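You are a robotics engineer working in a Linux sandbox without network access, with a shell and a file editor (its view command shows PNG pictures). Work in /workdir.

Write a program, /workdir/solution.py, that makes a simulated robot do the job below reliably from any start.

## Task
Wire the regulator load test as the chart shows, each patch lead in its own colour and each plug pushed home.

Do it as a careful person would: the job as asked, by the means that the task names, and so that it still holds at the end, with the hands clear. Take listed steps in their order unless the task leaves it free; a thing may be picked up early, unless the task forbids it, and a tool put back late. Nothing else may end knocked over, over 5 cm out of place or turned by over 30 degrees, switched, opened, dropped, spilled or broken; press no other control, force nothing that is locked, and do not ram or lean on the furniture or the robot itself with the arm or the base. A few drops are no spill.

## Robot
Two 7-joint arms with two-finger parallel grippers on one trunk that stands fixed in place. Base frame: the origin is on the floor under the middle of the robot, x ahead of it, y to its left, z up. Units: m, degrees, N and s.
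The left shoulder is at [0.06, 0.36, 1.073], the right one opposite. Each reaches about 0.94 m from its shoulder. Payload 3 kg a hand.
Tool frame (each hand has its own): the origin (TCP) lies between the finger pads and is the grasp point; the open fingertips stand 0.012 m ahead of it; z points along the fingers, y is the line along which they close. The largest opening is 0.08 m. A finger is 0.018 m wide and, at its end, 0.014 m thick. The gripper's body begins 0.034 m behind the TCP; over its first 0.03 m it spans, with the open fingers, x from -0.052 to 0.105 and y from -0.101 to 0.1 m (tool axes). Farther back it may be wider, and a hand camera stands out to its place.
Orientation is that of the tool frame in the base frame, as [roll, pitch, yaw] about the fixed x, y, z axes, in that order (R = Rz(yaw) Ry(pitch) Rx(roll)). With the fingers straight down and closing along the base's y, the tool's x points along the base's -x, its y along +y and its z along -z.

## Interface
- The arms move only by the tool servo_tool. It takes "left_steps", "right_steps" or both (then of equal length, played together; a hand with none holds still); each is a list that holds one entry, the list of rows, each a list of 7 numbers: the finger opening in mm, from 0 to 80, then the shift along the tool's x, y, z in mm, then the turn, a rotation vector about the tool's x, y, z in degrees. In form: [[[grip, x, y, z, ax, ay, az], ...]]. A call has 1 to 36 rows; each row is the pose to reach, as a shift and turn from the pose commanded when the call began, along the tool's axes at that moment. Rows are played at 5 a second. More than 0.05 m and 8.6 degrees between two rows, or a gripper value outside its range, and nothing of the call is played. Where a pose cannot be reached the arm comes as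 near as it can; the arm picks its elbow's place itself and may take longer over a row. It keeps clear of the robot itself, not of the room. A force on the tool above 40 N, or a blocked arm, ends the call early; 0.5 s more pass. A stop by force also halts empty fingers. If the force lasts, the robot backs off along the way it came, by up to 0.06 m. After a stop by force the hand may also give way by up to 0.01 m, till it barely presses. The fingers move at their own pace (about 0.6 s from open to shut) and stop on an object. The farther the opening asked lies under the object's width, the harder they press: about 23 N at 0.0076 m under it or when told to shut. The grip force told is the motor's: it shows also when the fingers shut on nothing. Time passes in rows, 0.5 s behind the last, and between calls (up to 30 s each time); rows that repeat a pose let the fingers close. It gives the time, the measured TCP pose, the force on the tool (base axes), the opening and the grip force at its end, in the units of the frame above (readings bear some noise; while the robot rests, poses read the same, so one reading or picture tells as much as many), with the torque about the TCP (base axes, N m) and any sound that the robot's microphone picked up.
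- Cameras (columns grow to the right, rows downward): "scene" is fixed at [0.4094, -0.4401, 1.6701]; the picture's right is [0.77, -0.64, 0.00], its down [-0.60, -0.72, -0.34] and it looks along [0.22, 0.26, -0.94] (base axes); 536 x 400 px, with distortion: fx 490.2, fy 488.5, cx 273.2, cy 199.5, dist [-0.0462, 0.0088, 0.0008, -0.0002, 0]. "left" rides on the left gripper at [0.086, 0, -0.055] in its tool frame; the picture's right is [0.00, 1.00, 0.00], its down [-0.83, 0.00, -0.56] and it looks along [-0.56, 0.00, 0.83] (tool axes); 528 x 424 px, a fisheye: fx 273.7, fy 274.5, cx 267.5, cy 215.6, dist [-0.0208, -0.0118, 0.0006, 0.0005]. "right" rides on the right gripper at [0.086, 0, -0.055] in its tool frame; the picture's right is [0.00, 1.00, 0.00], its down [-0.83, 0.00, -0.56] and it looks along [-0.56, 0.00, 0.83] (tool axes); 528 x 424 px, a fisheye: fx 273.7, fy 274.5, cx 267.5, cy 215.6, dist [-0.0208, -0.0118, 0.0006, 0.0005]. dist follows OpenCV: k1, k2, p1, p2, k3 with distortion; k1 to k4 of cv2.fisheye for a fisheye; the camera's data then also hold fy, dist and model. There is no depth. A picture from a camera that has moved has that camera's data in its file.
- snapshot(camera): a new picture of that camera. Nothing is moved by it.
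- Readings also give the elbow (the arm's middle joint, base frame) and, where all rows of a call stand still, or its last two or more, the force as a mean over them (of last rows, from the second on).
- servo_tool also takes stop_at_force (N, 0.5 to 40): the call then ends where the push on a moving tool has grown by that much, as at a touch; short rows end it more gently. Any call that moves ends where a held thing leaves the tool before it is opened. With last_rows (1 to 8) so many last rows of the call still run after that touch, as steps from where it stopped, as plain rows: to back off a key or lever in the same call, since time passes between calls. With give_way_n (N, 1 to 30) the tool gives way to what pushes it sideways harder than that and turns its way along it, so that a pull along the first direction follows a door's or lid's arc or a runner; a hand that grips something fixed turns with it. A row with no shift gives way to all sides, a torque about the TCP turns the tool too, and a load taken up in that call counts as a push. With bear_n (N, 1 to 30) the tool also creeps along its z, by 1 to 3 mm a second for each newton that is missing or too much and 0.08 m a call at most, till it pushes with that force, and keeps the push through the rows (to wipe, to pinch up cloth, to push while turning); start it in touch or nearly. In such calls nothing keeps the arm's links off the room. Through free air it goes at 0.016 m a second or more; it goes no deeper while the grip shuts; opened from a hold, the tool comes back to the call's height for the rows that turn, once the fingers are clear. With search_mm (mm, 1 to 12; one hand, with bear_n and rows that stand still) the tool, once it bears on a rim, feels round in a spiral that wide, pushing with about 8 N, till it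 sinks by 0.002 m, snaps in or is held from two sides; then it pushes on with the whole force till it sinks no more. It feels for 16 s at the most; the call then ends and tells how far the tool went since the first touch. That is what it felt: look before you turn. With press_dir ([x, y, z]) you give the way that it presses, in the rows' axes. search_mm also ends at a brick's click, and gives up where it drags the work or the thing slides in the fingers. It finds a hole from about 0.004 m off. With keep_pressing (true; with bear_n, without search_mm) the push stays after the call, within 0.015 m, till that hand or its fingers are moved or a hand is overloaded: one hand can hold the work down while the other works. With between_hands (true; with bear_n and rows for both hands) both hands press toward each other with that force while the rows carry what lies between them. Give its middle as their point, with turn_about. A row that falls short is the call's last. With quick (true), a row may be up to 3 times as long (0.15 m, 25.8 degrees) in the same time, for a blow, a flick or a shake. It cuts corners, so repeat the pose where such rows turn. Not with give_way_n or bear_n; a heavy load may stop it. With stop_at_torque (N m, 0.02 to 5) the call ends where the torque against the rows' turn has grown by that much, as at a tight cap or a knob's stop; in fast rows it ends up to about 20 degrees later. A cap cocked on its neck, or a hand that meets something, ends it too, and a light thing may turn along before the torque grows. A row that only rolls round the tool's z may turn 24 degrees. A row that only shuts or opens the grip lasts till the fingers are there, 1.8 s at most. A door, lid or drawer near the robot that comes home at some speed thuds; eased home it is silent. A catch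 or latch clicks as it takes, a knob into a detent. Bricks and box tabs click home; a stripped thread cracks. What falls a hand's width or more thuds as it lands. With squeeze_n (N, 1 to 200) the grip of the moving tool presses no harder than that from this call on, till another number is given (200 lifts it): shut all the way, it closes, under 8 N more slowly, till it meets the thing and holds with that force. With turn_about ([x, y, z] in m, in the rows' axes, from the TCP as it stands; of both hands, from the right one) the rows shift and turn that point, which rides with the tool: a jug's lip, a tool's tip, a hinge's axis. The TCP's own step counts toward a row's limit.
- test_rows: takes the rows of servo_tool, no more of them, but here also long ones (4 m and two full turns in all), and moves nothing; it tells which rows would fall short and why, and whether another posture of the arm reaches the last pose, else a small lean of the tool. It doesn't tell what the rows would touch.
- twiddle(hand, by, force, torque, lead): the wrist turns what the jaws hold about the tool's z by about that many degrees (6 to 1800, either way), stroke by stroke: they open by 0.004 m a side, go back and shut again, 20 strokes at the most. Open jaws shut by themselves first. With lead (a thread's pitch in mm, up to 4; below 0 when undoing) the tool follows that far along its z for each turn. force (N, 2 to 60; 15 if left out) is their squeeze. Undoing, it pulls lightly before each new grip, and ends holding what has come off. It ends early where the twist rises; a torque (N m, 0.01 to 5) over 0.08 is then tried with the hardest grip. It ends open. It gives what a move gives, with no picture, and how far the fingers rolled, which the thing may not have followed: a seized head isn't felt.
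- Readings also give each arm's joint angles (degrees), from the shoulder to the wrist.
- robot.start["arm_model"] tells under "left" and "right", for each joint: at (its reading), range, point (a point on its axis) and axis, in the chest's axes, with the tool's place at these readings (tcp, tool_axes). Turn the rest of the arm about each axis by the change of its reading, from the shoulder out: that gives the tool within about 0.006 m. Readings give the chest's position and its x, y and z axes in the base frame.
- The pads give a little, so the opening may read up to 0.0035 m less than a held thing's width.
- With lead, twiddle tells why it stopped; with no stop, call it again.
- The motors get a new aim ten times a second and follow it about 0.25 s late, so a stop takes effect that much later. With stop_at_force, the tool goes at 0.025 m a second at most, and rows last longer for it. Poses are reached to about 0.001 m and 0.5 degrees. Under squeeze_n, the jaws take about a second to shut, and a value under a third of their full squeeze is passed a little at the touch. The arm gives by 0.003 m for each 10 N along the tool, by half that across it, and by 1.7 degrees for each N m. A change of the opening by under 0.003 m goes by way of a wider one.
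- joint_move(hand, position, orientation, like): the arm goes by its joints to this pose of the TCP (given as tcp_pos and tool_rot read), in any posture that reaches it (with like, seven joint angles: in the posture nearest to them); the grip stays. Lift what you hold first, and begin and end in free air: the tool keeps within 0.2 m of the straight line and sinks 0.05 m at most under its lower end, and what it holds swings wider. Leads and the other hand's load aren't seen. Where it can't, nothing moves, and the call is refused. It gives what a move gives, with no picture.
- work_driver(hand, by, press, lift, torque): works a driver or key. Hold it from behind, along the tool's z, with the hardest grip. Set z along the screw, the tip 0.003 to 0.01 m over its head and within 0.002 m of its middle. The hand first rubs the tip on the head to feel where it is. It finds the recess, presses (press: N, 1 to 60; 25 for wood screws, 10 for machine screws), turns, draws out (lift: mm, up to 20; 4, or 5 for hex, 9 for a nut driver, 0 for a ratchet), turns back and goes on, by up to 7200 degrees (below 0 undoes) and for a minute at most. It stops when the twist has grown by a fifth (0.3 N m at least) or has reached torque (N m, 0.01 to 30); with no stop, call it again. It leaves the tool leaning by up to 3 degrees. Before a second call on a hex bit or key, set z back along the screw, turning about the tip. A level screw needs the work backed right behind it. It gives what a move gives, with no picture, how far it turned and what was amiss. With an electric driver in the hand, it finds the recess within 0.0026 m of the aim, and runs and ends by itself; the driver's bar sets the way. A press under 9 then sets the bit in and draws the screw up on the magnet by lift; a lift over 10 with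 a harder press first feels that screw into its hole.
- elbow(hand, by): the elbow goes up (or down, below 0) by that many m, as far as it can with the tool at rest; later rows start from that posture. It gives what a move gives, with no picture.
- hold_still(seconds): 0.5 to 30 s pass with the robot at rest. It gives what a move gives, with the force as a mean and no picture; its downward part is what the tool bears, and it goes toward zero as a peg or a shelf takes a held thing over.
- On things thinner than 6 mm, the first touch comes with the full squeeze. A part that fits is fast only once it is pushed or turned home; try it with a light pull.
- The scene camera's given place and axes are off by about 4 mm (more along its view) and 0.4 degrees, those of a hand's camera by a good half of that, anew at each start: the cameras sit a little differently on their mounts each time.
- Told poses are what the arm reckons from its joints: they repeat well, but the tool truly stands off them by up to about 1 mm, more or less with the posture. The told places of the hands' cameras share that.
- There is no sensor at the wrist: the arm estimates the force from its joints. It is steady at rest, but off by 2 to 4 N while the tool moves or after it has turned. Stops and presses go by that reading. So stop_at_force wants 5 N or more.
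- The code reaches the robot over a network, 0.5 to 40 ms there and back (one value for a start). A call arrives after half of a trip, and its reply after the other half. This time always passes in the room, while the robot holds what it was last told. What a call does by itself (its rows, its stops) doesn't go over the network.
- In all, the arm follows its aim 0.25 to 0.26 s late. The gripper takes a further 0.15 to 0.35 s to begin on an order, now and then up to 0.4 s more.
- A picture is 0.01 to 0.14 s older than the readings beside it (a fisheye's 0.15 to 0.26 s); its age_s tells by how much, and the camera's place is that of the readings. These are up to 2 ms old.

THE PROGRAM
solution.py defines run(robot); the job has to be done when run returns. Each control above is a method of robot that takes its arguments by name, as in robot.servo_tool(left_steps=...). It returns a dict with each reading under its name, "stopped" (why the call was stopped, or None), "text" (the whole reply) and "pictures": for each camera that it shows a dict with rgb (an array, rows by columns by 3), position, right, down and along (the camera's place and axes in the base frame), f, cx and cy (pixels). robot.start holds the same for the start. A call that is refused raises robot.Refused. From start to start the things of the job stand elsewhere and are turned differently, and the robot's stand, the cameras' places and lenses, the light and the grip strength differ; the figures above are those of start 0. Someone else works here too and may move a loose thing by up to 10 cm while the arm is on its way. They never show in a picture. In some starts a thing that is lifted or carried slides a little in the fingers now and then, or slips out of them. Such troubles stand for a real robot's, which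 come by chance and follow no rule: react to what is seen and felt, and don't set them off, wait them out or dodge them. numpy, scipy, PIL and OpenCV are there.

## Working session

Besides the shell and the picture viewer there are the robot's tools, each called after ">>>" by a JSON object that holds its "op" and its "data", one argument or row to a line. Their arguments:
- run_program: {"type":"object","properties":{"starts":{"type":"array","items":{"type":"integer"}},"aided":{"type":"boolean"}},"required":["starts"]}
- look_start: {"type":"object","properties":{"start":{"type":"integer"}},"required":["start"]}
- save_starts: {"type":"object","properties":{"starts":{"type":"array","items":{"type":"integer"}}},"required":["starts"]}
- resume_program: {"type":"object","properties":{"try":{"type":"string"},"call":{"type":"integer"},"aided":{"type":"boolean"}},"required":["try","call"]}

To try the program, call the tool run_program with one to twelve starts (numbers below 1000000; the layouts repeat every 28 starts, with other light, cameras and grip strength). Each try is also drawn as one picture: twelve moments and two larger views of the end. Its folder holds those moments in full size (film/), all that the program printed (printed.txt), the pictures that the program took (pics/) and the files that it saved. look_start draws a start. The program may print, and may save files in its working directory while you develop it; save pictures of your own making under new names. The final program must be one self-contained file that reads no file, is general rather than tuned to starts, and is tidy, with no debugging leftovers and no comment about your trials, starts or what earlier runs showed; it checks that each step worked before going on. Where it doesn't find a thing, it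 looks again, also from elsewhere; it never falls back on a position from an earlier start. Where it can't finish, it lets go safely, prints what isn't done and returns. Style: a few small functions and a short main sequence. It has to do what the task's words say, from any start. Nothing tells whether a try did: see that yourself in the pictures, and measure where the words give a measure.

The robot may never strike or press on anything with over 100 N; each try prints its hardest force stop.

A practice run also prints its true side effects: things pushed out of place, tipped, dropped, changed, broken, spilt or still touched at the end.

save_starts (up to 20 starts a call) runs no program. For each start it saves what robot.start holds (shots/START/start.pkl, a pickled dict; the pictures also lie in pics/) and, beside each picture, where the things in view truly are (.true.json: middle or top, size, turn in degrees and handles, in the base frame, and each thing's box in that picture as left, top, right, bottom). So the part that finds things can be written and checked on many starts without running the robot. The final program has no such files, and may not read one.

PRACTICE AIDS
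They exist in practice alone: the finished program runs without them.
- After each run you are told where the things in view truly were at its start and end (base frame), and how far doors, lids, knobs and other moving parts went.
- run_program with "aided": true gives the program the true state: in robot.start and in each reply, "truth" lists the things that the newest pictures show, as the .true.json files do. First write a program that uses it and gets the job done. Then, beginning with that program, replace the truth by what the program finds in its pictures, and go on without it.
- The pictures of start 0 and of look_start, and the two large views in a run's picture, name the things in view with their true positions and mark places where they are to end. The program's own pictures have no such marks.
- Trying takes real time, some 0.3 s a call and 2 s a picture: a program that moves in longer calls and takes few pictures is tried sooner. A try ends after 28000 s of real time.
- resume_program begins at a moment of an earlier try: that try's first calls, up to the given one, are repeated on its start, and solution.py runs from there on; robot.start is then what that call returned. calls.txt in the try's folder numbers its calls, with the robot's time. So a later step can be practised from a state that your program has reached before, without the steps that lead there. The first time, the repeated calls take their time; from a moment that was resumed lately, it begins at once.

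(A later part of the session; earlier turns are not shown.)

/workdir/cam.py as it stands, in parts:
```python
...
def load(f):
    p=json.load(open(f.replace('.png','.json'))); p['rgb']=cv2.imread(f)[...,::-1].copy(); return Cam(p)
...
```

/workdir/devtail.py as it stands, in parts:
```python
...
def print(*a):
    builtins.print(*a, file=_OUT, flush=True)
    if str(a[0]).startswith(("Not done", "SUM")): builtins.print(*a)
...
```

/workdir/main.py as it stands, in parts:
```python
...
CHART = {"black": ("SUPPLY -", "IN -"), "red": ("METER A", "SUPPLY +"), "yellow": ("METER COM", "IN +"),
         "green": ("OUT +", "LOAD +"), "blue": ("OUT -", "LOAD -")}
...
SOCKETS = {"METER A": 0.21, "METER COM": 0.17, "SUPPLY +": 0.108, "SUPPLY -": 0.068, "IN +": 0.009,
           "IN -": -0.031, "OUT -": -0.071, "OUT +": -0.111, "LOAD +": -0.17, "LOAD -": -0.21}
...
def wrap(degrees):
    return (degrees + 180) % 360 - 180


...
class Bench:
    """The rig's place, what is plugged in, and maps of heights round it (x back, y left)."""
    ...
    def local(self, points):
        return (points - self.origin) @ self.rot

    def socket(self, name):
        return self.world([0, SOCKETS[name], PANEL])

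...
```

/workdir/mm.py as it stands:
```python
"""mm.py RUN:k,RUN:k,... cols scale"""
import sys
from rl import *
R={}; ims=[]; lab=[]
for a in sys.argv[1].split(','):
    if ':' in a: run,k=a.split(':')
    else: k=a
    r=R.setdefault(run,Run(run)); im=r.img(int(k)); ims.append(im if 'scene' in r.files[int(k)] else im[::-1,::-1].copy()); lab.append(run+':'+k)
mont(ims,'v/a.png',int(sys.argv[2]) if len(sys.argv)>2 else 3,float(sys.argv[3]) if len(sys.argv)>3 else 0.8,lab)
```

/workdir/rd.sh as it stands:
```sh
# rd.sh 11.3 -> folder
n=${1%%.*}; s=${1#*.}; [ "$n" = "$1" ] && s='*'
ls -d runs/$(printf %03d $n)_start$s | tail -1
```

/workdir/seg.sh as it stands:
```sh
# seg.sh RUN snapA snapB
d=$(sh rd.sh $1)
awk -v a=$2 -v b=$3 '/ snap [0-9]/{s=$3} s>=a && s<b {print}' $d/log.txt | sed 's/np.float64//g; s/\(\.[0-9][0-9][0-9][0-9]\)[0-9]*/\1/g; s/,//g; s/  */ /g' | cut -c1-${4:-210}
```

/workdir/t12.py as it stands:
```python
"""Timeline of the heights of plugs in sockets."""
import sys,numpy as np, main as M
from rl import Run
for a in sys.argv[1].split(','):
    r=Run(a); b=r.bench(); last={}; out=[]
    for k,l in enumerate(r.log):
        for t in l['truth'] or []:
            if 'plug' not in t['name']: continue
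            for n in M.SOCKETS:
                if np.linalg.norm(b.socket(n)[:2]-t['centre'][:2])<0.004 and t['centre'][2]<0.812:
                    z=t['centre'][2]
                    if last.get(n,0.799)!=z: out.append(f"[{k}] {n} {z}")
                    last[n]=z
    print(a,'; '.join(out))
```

```bash
cd /workdir && sh seg.sh 21.10 62 63 170 | grep -v cand | head -12; echo; sh seg.sh 21.14 74 75 170 | grep -v cand | head -8; echo; sh seg.sh 21.14 78 80 250 | grep -v "cand\|TRUE" | cut -c1-230 | head -36; python3 t12.py 21.15
```

```text
 #566 snap 62
blue ranked [([-0.107 -0.302 0.757] [-37.0 2.0]) ([-0.091 -0.264 0.771] [-43.0 41.0])]
 grasp cost 0.17 [ 0.6709 -0.4404 0.7811] gap 22 lean 49 tilt 0
 #567 t882 servo [0.6343 -0.4139 0.94] [179.9 -5.2 -179.8] F [0.9 -0.5 1.5] gap 0.0048 q [-6 16 1 116 -1 53 -5] 
 #568 t885 servo [0.6301 -0.451 0.9044] [-179.1 -2.4 158.4] F [-0.5 1.1 0.0] gap 0.0048 q [-6 19 -3 119 1 44 12] {'stop_at_force': 10} stopped in row 14 (right hand): the
 BLOCKED ['look_closely' 'look_closely' 'go' 'go_straight']
 #569 t886 servo [0.6302 -0.4508 0.9046] [-179.3 -2.5 158.4] F [-0.2 2.4 -1.2] gap 0.0196 q [-6 19 -3 119 1 45 12] 
== blue ['IN +' 'IN -' 'LOAD +' 'METER A' 'METER COM' 'OUT +' 'SUPPLY +' 'SUPPLY -'] False
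 #570 t889 servo [0.6341 -0.4139 0.9398] [-179.9 -4.7 -179.7] F [-0.4 -1.2 1.3] gap 0.0196 q [-6 16 1 116 -1 52 -5] {'stop_at_force': 10} 
 #571 t891 servo [0.6341 -0.414 0.9397] [-179.9 -4.8 -179.7] F [-0.3 -0.6 1.2] gap 0.08 q [-6 16 1 116 -1 52 -5] 
 #572 t892 hold_ [0.6341 -0.414 0.9397] [-179.9 -4.8 -179.7] F [-0.2 -0.5 1.3] gap 0.08 q [-6 16 1 116 -1 52 -5] {'seconds': 0.6} 

 #574 snap 74
blue ranked [([-0.088 -0.233 0.756] [-33.0 1.0]) ([-0.071 -0.19 0.756] [-37.0 3.0])]
 grasp cost 0.99 [ 0.625 -0.4112 0.7666] gap 22 lean 89 tilt 0
 #575 t930 servo [0.5836 -0.4137 0.9396] [-179.8 -4.8 -179.9] F [-1.1 2.7 1.0] gap 0.0041 q [-8 9 2 127 -1 49 -5] 
 #576 t934 servo [0.5779 -0.4502 0.8999] [-178.8 -2.6 163.2] F [0.4 2.0 0.8] gap 0.0041 q [-8 12 -2 130 -1 40 8] {'stop_at_force': 10} stopped in row 15 (right hand): the
 BLOCKED ['look_closely' 'look_closely' 'go' 'go_straight']
 #577 t936 servo [0.5778 -0.4503 0.8997] [-178.6 -2.6 163.2] F [-0.7 -0.8 0.3] gap 0.02 q [-8 12 -2 130 -1 40 8] 
== blue ['IN +' 'IN -' 'LOAD +' 'METER A' 'METER COM' 'OUT +' 'SUPPLY +' 'SUPPLY -'] False

 #595 snap 78
 close blue 0.74 [ 0.6429 -0.3687 0.7563] [-37.1 1.9]
 grasp cost 0.90 [ 0.6398 -0.3663 0.7675] gap 22 lean 120 tilt -30
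 #596 t967 servo [0.6397 -0.3667 0.7839] [179.9 30.1 142.6] F [-1.3 -1.3 -0.1] gap 0.0218 q [41 42 -38 132 -6 -7 59] {'stop_at_force': 12} 
 #597 t969 servo [0.6396 -0.3666 0.7667] [-180.0 30.0 143.1] F [-0.2 0.4 -0.3] gap 0.0218 q [40 44 -36 131 -6 -8 59] {'stop_at_force': 8} 
 #598 t970 servo [0.6395 -0.3661 0.7667] [-180.0 30.0 143.1] F [0.3 1.7 -1.8] gap 0.0111 q [40 44 -36 131 -6 -8 59] 
 #599 t972 servo [0.6397 -0.3662 0.8069] [-180.0 30.0 143.1] F [0.9 -0.9 -0.1] gap 0.0111 q [42 38 -40 133 -6 -5 57] {'stop_at_force': 10} 
 lay [ 0.553 -0.369 0.769] [-180. 25. 180.]
 #600 t978 servo [0.5538 -0.3687 0.8065] [-180.0 30.0 143.1] F [1.9 -1.9 -0.8] gap 0.0111 q [54 34 -47 149 -4 -13 57] {'stop_at_force': 10} 
 #601 t980 servo [0.5535 -0.3695 0.7947] [-179.8 24.8 179.8] F [-1.7 1.3 1.8] gap 0.0111 q [20 29 -28 146 -40 -23 39] {'stop_at_force': 10} 
 #602 t982 servo [0.5536 -0.3687 0.7683] [-179.9 25.3 -179.7] F [0.7 0.9 -1.1] gap 0.0111 q [21 35 -29 144 -37 -27 37] {'stop_at_force': 10} 
 #603 t983 servo [0.5537 -0.3687 0.7684] [-179.8 24.8 -179.7] F [0.9 0.0 0.1] gap 0.0118 q [20 35 -28 144 -38 -26 38] {'squeeze_n': 3} 
 #604 t985 servo [0.5548 -0.3658 0.7673] [-179.6 10.3 -179.5] F [1.4 -0.1 0.0] gap 0.0118 q [-19 29 10 138 -47 5 36] stopped in row 6 (right hand): the arm was blocked (forearm on something outside); the com 
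 #605 t986 servo [0.5557 -0.3659 0.7668] [-179.5 7.0 -179.4] F [0.7 1.4 -1.5] gap 0.0118 q [-24 29 16 137 -42 10 31] {'stop_at_force': 8} stopped in row 3 (right hand): the arm was blocked (forearm on something outside); the com 
 #606 t987 servo [0.5557 -0.3657 0.7669] [-179.5 7.0 -179.4] F [0.5 1.3 -1.1] gap 0.0111 q [-24 29 16 137 -42 10 31] {'squeeze_n': 200} 
 #607 t988 servo [0.5558 -0.3659 0.7733] [-179.5 6.9 -179.3] F [-1.9 -0.9 0.4] gap 0.0111 q [-24 28 17 138 -41 11 30] {'stop_at_force': 10} stopped in row 3 (right hand): the arm was blocked; the commanded pose is now the measured
 #608 t989 servo [0.5553 -0.3655 0.7753] [-179.5 6.9 -179.4] F [1.5 1.0 0.8] gap 0.0111 q [-25 28 18 138 -41 11 30] {'stop_at_force': 10} stopped in row 1 (right hand): the arm was blocked; the commanded pose is now the measured 
 BLOCKED ['plug_in' 'carry' 'go' 'go_straight']
 #609 t990 servo [0.5553 -0.3655 0.7802] [-179.5 7.0 -179.4] F [-0.8 -1.0 -1.2] gap 0.0111 q [-25 27 18 138 -40 12 29] {'stop_at_force': 10} stopped in row 3 (right hand): the arm was blocked; the commanded pose is now the measure
 #610 t997 servo [0.5731 -0.3661 0.9197] [180.0 10.0 -179.9] F [-0.1 0.5 -1.0] gap 0.0111 q [-42 6 40 141 -9 24 6] {'stop_at_force': 10} 
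 lay [ 0.542 -0.369 0.765] [-180. 25. 180.]
 #611 t1000 joint [0.5424 -0.3691 0.9197] [180.0 10.0 -179.7] F [-0.2 -0.7 -0.6] gap 0.0111 q [-11 0 10 147 0 22 -2] 
 #612 t1001 joint [0.5426 -0.3683 0.8547] [179.8 17.5 179.6] F [0.4 2.1 0.5] gap 0.0111 q [-5 11 3 151 -3 0 1] 
 #613 t1002 joint [0.542 -0.369 0.7902] [-180.0 25.1 -179.9] F [-0.9 0.0 -0.8] gap 0.0111 q [0 26 -3 151 -5 -22 3] 
 #614 t1004 servo [0.5423 -0.369 0.7668] [179.9 25.1 -179.9] F [1.0 0.4 1.8] gap 0.0111 q [0 31 -3 149 -5 -25 3] {'stop_at_force': 10} 
 #615 t1006 servo [0.5421 -0.3689 0.7651] [-180.0 25.1 179.6] F [0.8 0.0 -1.0] gap 0.02 q [1 31 -3 149 -4 -26 4] 
 #616 t1009 servo [0.5419 -0.3685 0.8398] [-180.0 25.1 179.6] F [0.9 1.0 0.2] gap 0.02 q [0 16 -2 154 -5 -15 4] {'stop_at_force': 10} 
== blue ['IN +' 'IN -' 'LOAD +' 'METER A' 'METER COM' 'OUT +' 'SUPPLY +' 'SUPPLY -'] False
 #617 t1011 joint [0.5627 -0.3392 0.8902] [-179.4 9.9 179.6] F [-0.7 1.2 0.7] gap 0.02 q [2 8 0 144 -4 19 6] 
 #618 t1013 joint [0.5831 -0.3102 0.9402] [-179.8 -5.0 179.8] F [-0.3 1.2 1.2] gap 0.02 q [3 9 2 127 0 49 6] 
 #619 t1014 servo [0.5832 -0.3103 0.9402] [-179.8 -5.0 179.8] F [-0.4 0.2 1.6] gap 0.0799 q [3 9 2 127 0 49 6] 
 #620 t1015 hold_ [0.5832 -0.3103 0.9402] [-179.8 -5.0 179.8] F [-0.5 0.5 1.4] gap 0.0799 q [3 9 2 127 0 49 6] {'seconds': 0.6} 
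 #621 snap 79
 #622 t1017 joint [0.584 -0.1913 0.9396] [-179.9 -5.0 179.8] F [-1.0 1.5 1.7] gap 0.0799 q [10 12 8 122 0 50 18] 
 #623 t1018 hold_ [0.5839 -0.1913 0.9396] [-179.9 -5.0 179.8] F [-1.3 2.4 1.5] gap 0.0799 q [10 12 8 122 0 50 18] {'seconds': 0.6} 
21.15 [30] SUPPLY + 0.8; [39] METER A 0.8; [69] OUT - 0.801
```

```bash
cd /workdir && W=200 python3 at.py 21.15 all | cut -c1-12,60-; sh seg.sh 21.15 68 70 120 | grep -v "cand" | sed 's/ gap [0-9.]* q.*//; s/ servo//' | head -24; echo;  sh seg.sh 21.10 35 36 120 | grep -v "cand" | sed 's/ gap [0-9.]* q.*//; s/ servo//' | head -32
```

```text
--- 21.15
0 + [0-12] bg22/l42/t50 C.73 e(-1,1,0;p0/0) G-0.7/g22/l40/t50 H.61(-0.9)/.54(0.4) e(0,1,0;p90/89) pk1.5,7.5 push9:16.1:21S
1 + [13-18] (-1,1,1;p16/16) G-0.6/g22/l44/t30 lay H.63(-0.7)/.56(1.7) e(0,1,0;p90/89) pk5.5 push8:16.4:18S
2 + [19-24] G0.4/g22/l62/t30 C.77 e(0,1,0;p0/0) G-0.3/g22/l60/t30 lay H.51(-0.3)/.45(1.1) e(0,1,0;p90/89) pk5.8 push9:16.0:20S
3 - [25-33] 7 e(-1,1,1;p25/26) G2.1/g33/l52/t10 lay BLOCKED:set_on_table>go>go_straight BLOCKED:get_clear>go>go_straight CAUGHT[-0.14,0.13,0.92,-10.0] BLOCKE
4 + [34-39] 5 e(-1,2,1;p11/12) G0.5/g22/l49/t30 lay H.49(-5.2)/.43(-0.6) e(0,1,1;p90/89) pk-0.2,5.5 push11:14.4:24 push5:19.0:18S
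5 + [40-45] 6/g22/l72/t20 C.76 e(-1,1,0;p0/0) G-0.1/g22/l70/t20 lay H.55(0.4)/.49(1.5) e(0,2,0;p90/90) pk5.6 push7:15.8:17S
6 + [46-51] e(-1,2,0;p0/0) G-0.7/g22/l40/t50 H.47(0.4)/.40(2.2) e(0,1,0;p90/89) pk5.1 push9:16.1:18S
7 + [52-57] .2/g22/l53/t40 C.76 e(0,1,0;p0/0) G-0.5/g22/l50/t40 lay H.53(0.4)/.47(-0.6) e(0,1,0;p88/88) pk6.6 push10:16.1:20S
8 + [58-63]  e(0,1,0;p6/7) G-0.6/g22/l44/t40 lay H.46(-1.7)/.39(8.6) e(0,1,1;p90/89) pk6.4 push9:15.8:21S
9 + [64-69] 2.8/g27/l80/t10 C.77 e(0,1,0;p0/0) G2.2/g27/l90/t0 lay H.55(-4.1)/.50(-14.1) e(-2,1,1;p78/87) pk-1.4,-1.2,-1.6,-1.4,-0.0 sea8.4 push10:13.0:24 pu
10 + [70-75]8 e(0,1,0;p8/7) G-0.4/g22/l42/t40 lay H.48(-2.3)/.43(-4.8) e(0,1,0;p90/89) pk0.9,0.4,-0.6 sea9.7 push9:15.2:22S
11 - [76-95]6 red:.68/-/1.4 yel:.64/-/-0.2 yel:.64/-/4.2 push7:13.1:22 gre:.64/-/0.0 gre:.66/-/-0.2 blu:.7/-/0.8 blu:.6/-/0.6 bla:.77/-/-1.0 bla:.78/-/-0.8 re
 #552 snap 68
 held fit [(0.55 [-4.1 0.0 -0.0 1.1]) (0.509 [-4.0 1.8 -14.1 1.0])]
 TRUE prior blue err [-3.1 0.1 -3.1] pitch 77.5 true 87 yaw -0.8 true 0
 TRUE held blue err [-2.3 1.2 0.9] pitch 77.5 true 87 yaw -0.8 true 0
 #553 t850 [0.7623 -0.2515 0.8222] [179.8 41.1 179.8] F [0.7 -5.0 0.0]
 #554 t850 [0.7621 -0.2517 0.8196] [-179.5 41.1 -179.2] F [0.5 -4.6 -0.6]
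 #555 t852 [0.7621 -0.2515 0.8186] [-179.5 41.1 -179.3] F [-0.5 -0.2 0.7]
 #556 t852 [0.762 -0.2516 0.8207] [-179.5 41.1 -179.3] F [-0.8 -0.1 -0.5]
 #557 t853 [0.7652 -0.2511 0.8225] [179.8 41.1 179.8] F [-0.3 -0.4 0.1]
 #558 t854 [0.7652 -0.2512 0.8201] [179.9 40.5 179.8] F [-0.2 0.1 0.5]
 #559 t855 [0.765 -0.2513 0.8184] [179.8 40.8 179.7] F [-0.3 -0.2 0.1]
 #560 t856 [0.765 -0.2511 0.8209] [179.8 40.8 179.7] F [-0.1 0.1 -0.9]
 #561 t857 [0.7607 -0.2523 0.8222] [-179.6 40.8 -179.9] F [0.2 0.4 -0.6]
 #562 t858 [0.7594 -0.2506 0.8199] [179.8 40.8 -179.7] F [-0.1 1.0 -0.5]
 #563 t859 [0.7597 -0.2509 0.8188] [179.7 41.0 -179.8] F [-0.4 -0.2 0.4]
 #564 t860 [0.7597 -0.2508 0.8206] [179.7 41.0 -179.8] F [0.2 0.0 -0.5]
 #565 t861 [0.767 -0.2515 0.8217] [-179.6 41.0 -179.9] F [0.0 0.2 0.7]
 #566 t861 [0.767 -0.2517 0.8209] [179.7 41.1 -179.8] F [-0.1 -0.1 0.4]
 #567 t863 [0.7672 -0.2511 0.8186] [179.7 41.0 -179.8] F [-0.3 0.4 -0.6]
 #568 t864 [0.7671 -0.2512 0.8205] [179.7 41.0 -179.8] F [-0.5 0.4 -1.0]
 #569 t864 [0.7584 -0.2515 0.8224] [-179.8 41.2 -179.9] F [0.2 -0.9 -0.5]
 #570 t865 [0.7585 -0.2512 0.8206] [-179.8 41.2 -179.9] F [-0.6 -0.3 -0.7]
 #571 t867 [0.7582 -0.2514 0.8172] [-179.8 41.1 -179.9] F [0.4 -0.4 0.2]
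 pecks [-1.4 -1.2 -1.6 -1.4 -0.0]

 #267 snap 35
 held fit [(0.562 [-0.3 0.0 -0.0 1.3]) (0.499 [-0.1 0.7 -0.8 1.3])]
 TRUE prior yellow err [1. 0.3 0.9] pitch 89.9 true 88 yaw 89.8 true 1
 TRUE held yellow err [1. 1.5 1.2] pitch 89.9 true 88 yaw 112.3 true 1
 #268 t420 [0.7528 -0.1708 0.8268] [-179.9 40.4 -179.6] F [0.4 0.1 -2.0]
 #269 t421 [0.7539 -0.1711 0.825] [-179.9 40.4 -179.6] F [0.1 -0.5 -1.4]
 #270 t423 [0.7548 -0.1708 0.8153] [179.9 40.5 179.9] F [1.1 0.3 2.5]
 pecks [6.3]
 #271 t424 [0.7548 -0.1709 0.8131] [179.9 40.6 179.8] F [1.3 0.0 4.0]
 #272 t424 [0.7546 -0.1708 0.8121] [179.9 40.7 179.8] F [0.2 -0.5 6.8]
 #273 t425 [0.7546 -0.171 0.8111] [179.9 40.8 179.8] F [-0.3 -0.6 10.0]
 #274 t426 [0.7544 -0.1707 0.8096] [179.9 40.8 179.8] F [-1.2 -0.8 11.6]
 #275 t426 [0.7544 -0.1707 0.8093] [179.8 40.9 179.7] F [-0.5 -1.6 14.5]
 #276 t427 [0.7543 -0.1707 0.8093] [179.7 41.0 179.7] F [-1.8 -1.6 17.6]
 #277 t428 [0.7544 -0.1707 0.8091] [179.7 41.1 179.6] F [-3.3 -2.5 19.4]
 #278 t429 [0.7543 -0.1707 0.809] [179.6 41.2 179.6] F [-1.3 -2.7 19.5]
 #279 t429 [0.7542 -0.1707 0.8089] [179.5 41.3 179.6] F [-1.0 -2.0 19.8]
 pushed 9 12.5 [-1.1 -1.5 21.2] []
 #280 t430 [0.7543 -0.1707 0.8089] [179.6 41.2 179.7] F [1.9 -0.7 13.1]
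 #281 t432 [0.7542 -0.1707 0.8092] [179.7 41.2 179.7] F [0.4 0.1 -0.5]
 #282 t433 [0.7602 -0.1707 0.8034] [-179.9 31.1 -179.7] F [-4.0 -1.2 3.0]
 #283 t434 [0.76 -0.1705 0.8034] [-180.0 32.3 -179.7] F [-1.0 1.2 2.2]
 #284 t435 [0.7605 -0.1704 0.8035] [179.9 32.3 179.8] F [-0.6 0.0 2.5]
 #285 t436 [0.7604 -0.1704 0.8035] [179.9 32.4 179.8] F [-2.4 -1.0 8.0]
 #286 t437 [0.7604 -0.1705 0.8035] [179.8 32.5 179.8] F [-3.4 0.2 10.4]
 #287 t437 [0.7604 -0.1705 0.8035] [179.7 32.6 179.7] F [-4.3 -0.8 13.8]
 #288 t438 [0.7603 -0.1705 0.8034] [179.7 32.9 179.7] F [-3.8 -0.2 19.0]
 #289 t439 [0.7603 -0.1705 0.8034] [179.7 32.9 179.7] F [-4.9 -0.4 22.9]
 #290 t439 [0.7602 -0.1705 0.8034] [179.8 33.0 179.7] F [-2.1 -0.3 24.5]
 pushed 6 18.6 [-1.1 -1.5 22.3] []
 #291 t440 [0.7602 -0.1705 0.8034] [179.7 33.0 179.7] F [1.4 2.1 15.3]
 #292 t442 [0.7568 -0.1728 0.8237] [179.9 32.0 -179.9] F [-1.1 0.2 -0.4]
```

```bash
cd /workdir && python3 mm.py 21.10:35,36,21.4:35,36,21.15:68,69 3 0.9; W=400 python3 at.py 21.15 9-9;  W=900 python3 at.py 21.15 3-3
```

```text
--- 21.15
9 + [64-69] blu R(-151,-261,756;33,0)(-174,-230,756;30,0) G2.8/g27/l80/t10 C.77 e(0,1,0;p0/0) G2.2/g27/l90/t0 lay H.55(-4.1)/.50(-14.1) e(-2,1,1;p78/87) pk-1.4,-1.2,-1.6,-1.4,-0.0 sea8.4 push10:13.0:24 push7:18.0:20S
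--- 21.15
3 - [25-33] red R R(21,125,803;134,27) G3.5/g32/l50/t10 C.77 e(-1,1,1;p25/26) G2.1/g33/l52/t10 lay BLOCKED:set_on_table>go>go_straight BLOCKED:get_clear>go>go_straight CAUGHT[-0.14,0.13,0.92,-10.0] BLOCKED:get_clear>go>go_straight CAUGHT[-0.08,0.13,0.83,10.0] BLOCKED:get_clear>go>go_straight CAUGHT[-0.04,0.13,0.86,-30.0] BLOCKED:get_clear>go>go_straight CAUGHT[-0.06,0.18,0.85,0.0,40.0] lay
```

View /workdir/v/a.png

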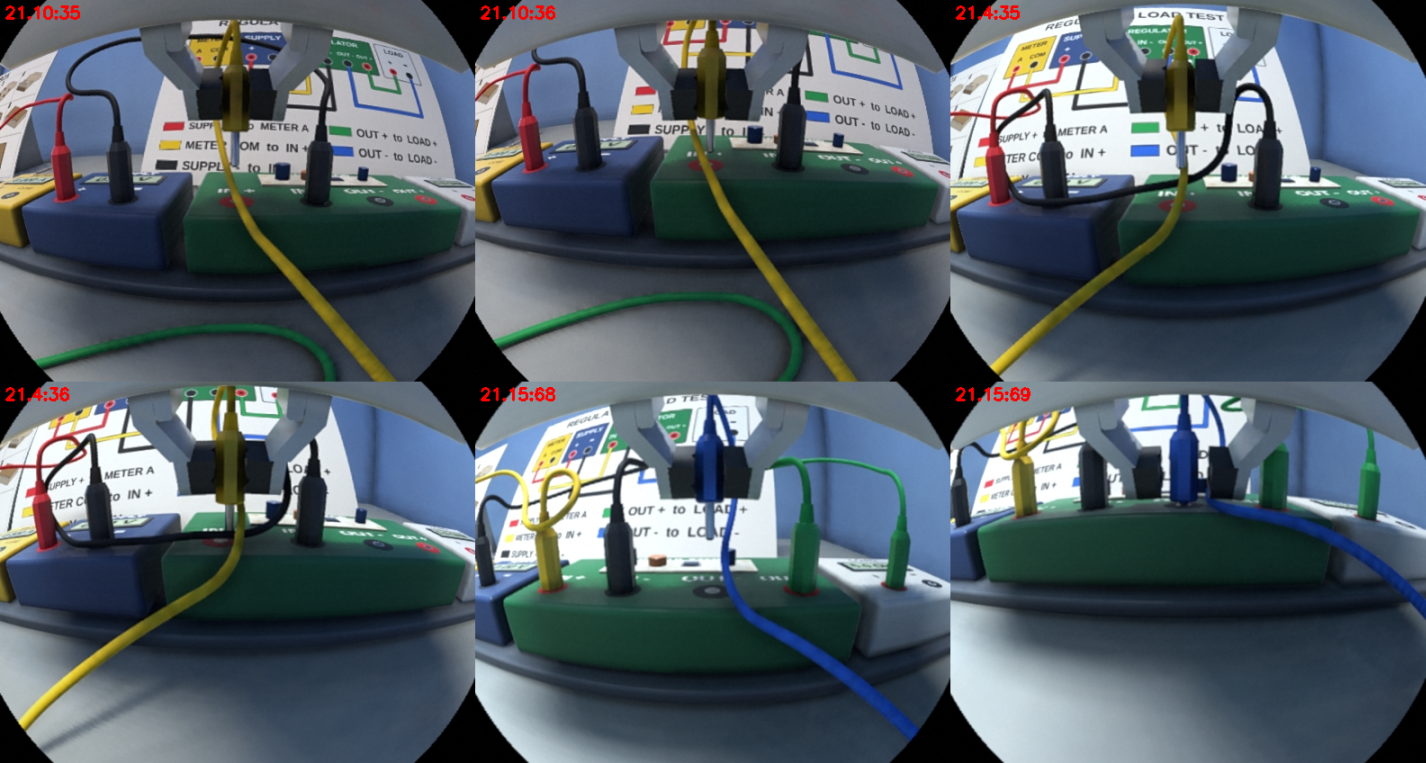

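```bash
cd /workdir && cat > t17.py <<'E'
"""Where the second plug lands, relative to the first one's socket."""
import sys,glob,pickle,numpy as np
from main import *
rows={c:[] for c in CHART}
for d in sorted(glob.glob('runs/%03d_*'%int(sys.argv[1]))):
    meta,log=pickle.load(open(d+'/log.pkl','rb')); b=Bench(*meta['bench'])
    for c in CHART:
        for l in log:
            T=[t for t in l['truth'] or [] if t['name']==c+' patch plug']
            s=[t for t in T if abs(t['centre'][2]-0.7995)<0.003 and t['tilt']<8]
            if len(T)==2 and len(s)==1 and l['gap']>0.07:
                o=[t for t in T if t is not s[0]][0]; p=b.local(np.array(o['centre'])); y0=b.local(np.array(s[0]['centre']))[1]
                rows[c].append('%s:%s(%d,%d,%d;%d)'%(d.split('start')[1],'L' if abs(y0-SOCKETS[CHART[c][0]])<0.01 else 'R',p[0]*1000,(p[1]-y0)*1000,p[2]*1000-756,wrap(o['yaw']+90))); break
for c in rows: print(c,' '.join(rows[c]))
E
python3 t17.py 21; python3 t17.py 20; python3 mm.py 21.16:11,12,13,16,21.15:24,27,21.12:60,61,21.14:49 3 0.8
```

```text
black 10:R(-86,-2,3;-2) 11:R(-136,40,1;-96) 12:R(-129,138,0;-45) 13:R(-114,26,3;6) 14:R(-115,67,3;-21) 15:R(-105,28,2;-10) 16:R(-44,37,11;22) 17:R(-92,5,0;111) 3:L(-160,-40,7;12) 4:L(-116,-18,2;-164) 6:R(-66,28,2;2) 7:R(-84,21,3;0)
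red 10:R(-116,-57,6;6) 11:R(-167,-65,1;-56) 12:R(-150,-50,2;-7) 13:R(-82,61,0;-51) 14:L(-167,-55,3;170) 15:R(26,14,44;-12) 16:R(-161,-66,3;-57) 17:R(-144,-21,0;9) 3:R(-163,-52,0;32) 4:R(-149,-44,2;8) 6:R(-103,-32,0;26) 7:R(-163,-51,3;-47)
yellow 10:R(-80,-64,2;-168) 11:R(-188,83,0;152) 12:R(-146,70,0;166) 13:R(-166,-34,3;-73) 14:R(-129,-72,0;44) 15:R(-197,-67,0;43) 16:R(-163,63,2;168) 17:R(-193,94,0;157) 3:R(-171,-120,0;-128) 4:R(-130,28,0;149) 6:R(-145,112,0;157) 7:R(-165,-3,3;-84)
green 10:R(-72,13,0;118) 11:L(-161,-27,3;94) 12:L(-150,-7,2;85) 13:L(-174,-81,1;-165) 14:R(-108,-11,3;77) 15:L(-152,10,0;-2) 16:L(-113,-28,3;-14) 17:L(-126,29,0;143) 3:L(-185,-85,1;105) 4:L(-166,-63,2;179) 6:L(-115,-15,0;-3) 7:R(-69,49,3;-7)
blue 11:L(-48,-51,7;-3) 12:L(-52,-43,2;-122) 13:L(-135,-39,2;-97) 14:L(-143,-79,0;47) 15:L(-143,-85,0;-165) 16:L(-140,-85,3;-176) 17:L(-150,-76,0;-164) 3:L(-185,-96,0;106) 4:L(-168,90,0;-53) 6:L(-139,-76,2;-178) 7:R(-124,76,0;145)
black 10:R(-100,-10,7;0) 12:R(-193,10,0;-88) 2:R(-133,17,1;8) 4:L(-135,-2,2;-176) 5:R(-137,49,1;-7) 7:R(-173,38,2;-102) 8:R(-88,-31,0;29) 9:R(-107,28,2;12)
red 10:R(-78,-67,7;11) 12:R(-98,-44,2;33) 2:R(-139,90,3;167) 4:R(-148,-24,0;-82) 5:L(-66,-118,17;-36) 7:R(-139,61,0;-17) 8:R(-117,0,5;-12) 9:R(-123,0,0;155)
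yellow 10:R(-122,-26,4;161) 12:R(-115,155,0;118) 2:R(-136,-24,3;-107) 4:R(-122,56,0;145) 5:R(-33,27,16;14) 7:R(-106,15,7;163) 8:R(-128,41,2;166) 9:R(-126,99,1;-129)
green 10:L(-100,-91,0;-154) 12:L(-25,192,17;80) 2:L(-106,149,0;-127) 4:R(-129,170,0;-175) 5:R(-46,19,9;-26) 7:R(-87,60,2;-23) 8:L(-114,0,0;-19) 9:L(-78,-53,4;32)
blue 10:L(-100,-24,0;84) 12:L(-57,-28,2;-131) 2:L(-101,-48,0;-140) 5:L(-134,-110,0;-128) 8:L(-133,-86,3;-177) 9:L(-104,6,2;-156)
```

View /workdir/v/a.png

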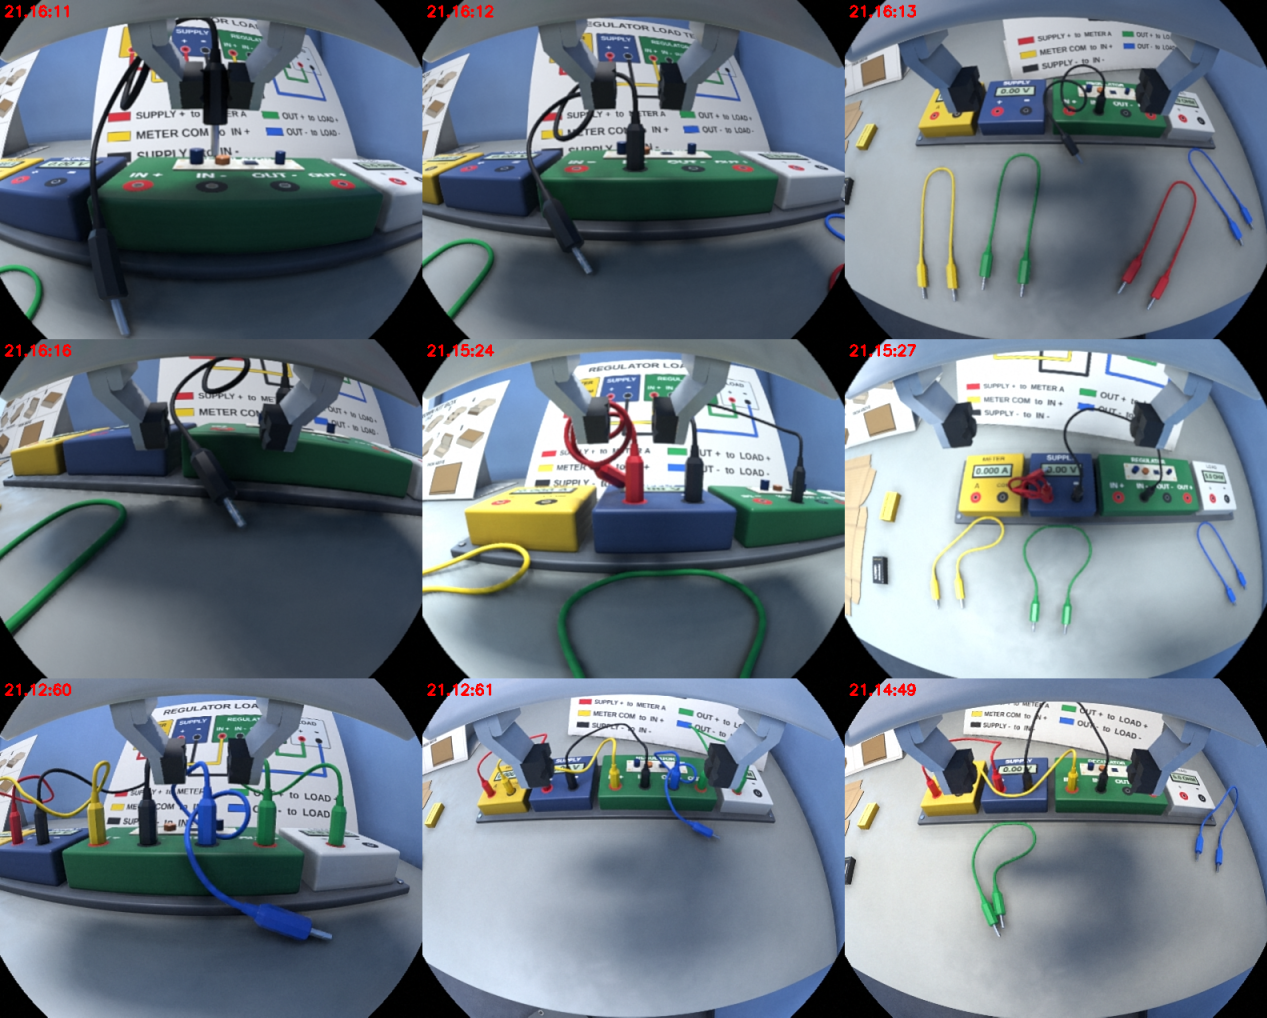

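```bash
cd /workdir && sh seg.sh 21.14 51 52 190 | grep -v "cand\|TRUE" | head -9; sh seg.sh 21.14 55 56 150 | grep -v "cand\|TRUE" | head -8;  sh seg.sh 21.11 40 41 150 | grep -v "cand\|TRUE" | head -8; grep -h pushed runs/021_*/log.txt | grep snap | awk '{print $3}' | sort -n | tr '\n' ' '; python3 mm.py 21.14:51,55,64,65,21.11:40,21.10:80 3 0.8
```

```text
 #401 snap 51
 close green 0.7 [ 0.5514 -0.0704 0.7561] [27.9 -0. ]
 grasp cost 4.07 [ 0.5458 -0.0687 0.764 ] gap 45 lean 90 tilt 0
 #402 t633 servo [0.546 -0.0683 0.7807] [179.9 0.2 162.7] F [-0.8 0.7 0.3] gap 0.0444 q [26 32 5 122 -6 26 53] {'stop_at_force': 12} 
 #403 t634 servo [0.5457 -0.0695 0.7637] [179.9 0.2 162.7] F [-0.8 -0.5 -2.1] gap 0.0444 q [26 34 5 122 -7 24 53] {'stop_at_force': 8} 
 #404 t640 servo [0.5456 -0.0694 0.7637] [179.9 0.2 163.0] F [-1.3 -1.0 -2.1] gap 0.0152 q [26 34 5 122 -7 24 53] 
 #405 t642 servo [0.5456 -0.0694 0.7637] [179.9 0.2 163.0] F [-1.6 -0.9 -1.4] gap 0.0451 q [26 34 5 122 -7 24 53] 
 #406 t643 servo [0.5458 -0.0685 0.7628] [180.0 0.2 163.0] F [1.2 -0.2 2.2] gap 0.0451 q [26 35 5 122 -7 24 53] {'stop_at_force': 8} stopped in row 3 (right hand): the force on the tool chan
 #407 t644 servo [0.5457 -0.0684 0.7625] [180.0 -0.1 163.1] F [-3.8 0.2 5.1] gap 0.0448 q [26 35 5 121 -6 24 52] {'stop_at_force': 14} 
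 #427 snap 55
 close green 0.73 [ 0.5436 -0.0647 0.756 ] [-10.5 3.7]
 grasp cost -0.45 [ 0.5473 -0.0654 0.7656] gap 22 lean 50 tilt 40
 #428 t677 servo [0.5467 -0.0663 0.7815] [180.0 -40.5 169.5] F [1.1 -0.9 -0.6] gap 0.0218 q [10 49 17 92 10 75 30] {'stop_at_force': 12} 
 #429 t679 servo [0.5474 -0.0648 0.7653] [179.9 -40.1 169.6] F [0.0 -0.5 -0.4] gap 0.0218 q [10 51 17 91 10 73 30] {'stop_at_force': 8} stopped in row
 #430 t685 servo [0.5475 -0.0648 0.7656] [179.9 -40.0 169.6] F [-0.1 0.8 -0.3] gap 0.0148 q [10 51 17 91 10 73 30] 
 #431 t686 servo [0.5475 -0.0648 0.7656] [179.9 -40.0 169.6] F [-0.3 0.9 -1.2] gap 0.0218 q [10 51 17 91 10 73 30] 
 #432 t690 servo [0.5472 -0.0645 0.8395] [179.8 -40.0 169.6] F [1.3 -0.3 0.5] gap 0.0218 q [9 43 18 93 11 79 31] {'stop_at_force': 10} 
 #306 snap 40
 close yellow 0.77 [ 0.4789 -0.1886 0.7569] [-27.4 3. ]
 grasp cost -0.70 [ 0.4833 -0.191 0.7646] gap 22 lean 40 tilt 50
 #307 t478 servo [0.4837 -0.1911 0.7807] [-179.6 -49.9 152.3] F [1.6 -0.4 0.2] gap 0.0222 q [-8 39 20 115 18 70 27] {'stop_at_force': 12} 
 #308 t480 servo [0.4838 -0.1911 0.7646] [179.9 -50.3 152.6] F [-0.6 1.6 0.5] gap 0.0222 q [-8 41 19 114 18 69 26] {'stop_at_force': 8} stopped in row
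 #309 t486 servo [0.4839 -0.1912 0.765] [179.9 -50.2 152.6] F [-0.4 0.9 1.8] gap 0.0146 q [-8 41 19 114 18 69 26] 
 #310 t487 servo [0.4835 -0.1912 0.7647] [179.9 -50.2 152.6] F [-0.6 1.0 -0.2] gap 0.0215 q [-8 41 19 114 18 68 26] 
 #311 t491 servo [0.4832 -0.1914 0.8396] [179.9 -50.2 152.6] F [-0.3 -0.5 0.6] gap 0.0215 q [-10 31 21 117 20 75 28] {'stop_at_force': 10} 
13.2 14.9 14.9 15.1 15.1 15.2 15.2 15.2 15.2 15.2 15.2 15.2 15.3 15.3 15.4 15.4 15.4 15.4 15.4 15.4 15.4 15.5 15.5 15.5 15.5 15.5 15.5 15.5 15.5 15.6 15.6 15.6 15.6 15.6 15.6 15.6 15.6 15.6 15.6 15.6 15.6 15.6 15.7 15.7 15.7 15.7 15.7 15.7 15.7 15.8 15.8 15.8 15.8 15.8 15.8 15.8 15.8 15.8 15.8 15.8 15.8 15.8 15.8 15.9 15.9 15.9 15.9 15.9 15.9 15.9 15.9 15.9 15.9 15.9 15.9 16.0 16.0 16.0 16.0 16.0 16.0 16.0 16.0 16.0 16.0 16.1 16.1 16.1 16.1 16.1 16.1 16.1 16.1 16.1 16.1 16.1 16.1 16.1 16.1 16.1 16.2 16.2 16.2 16.2 16.2 16.2 16.3 16.4 16.4 16.4 16.4 16.5 16.5 16.5 16.7 16.7 17.0 17.0 17.8 18.0 19.0 
```

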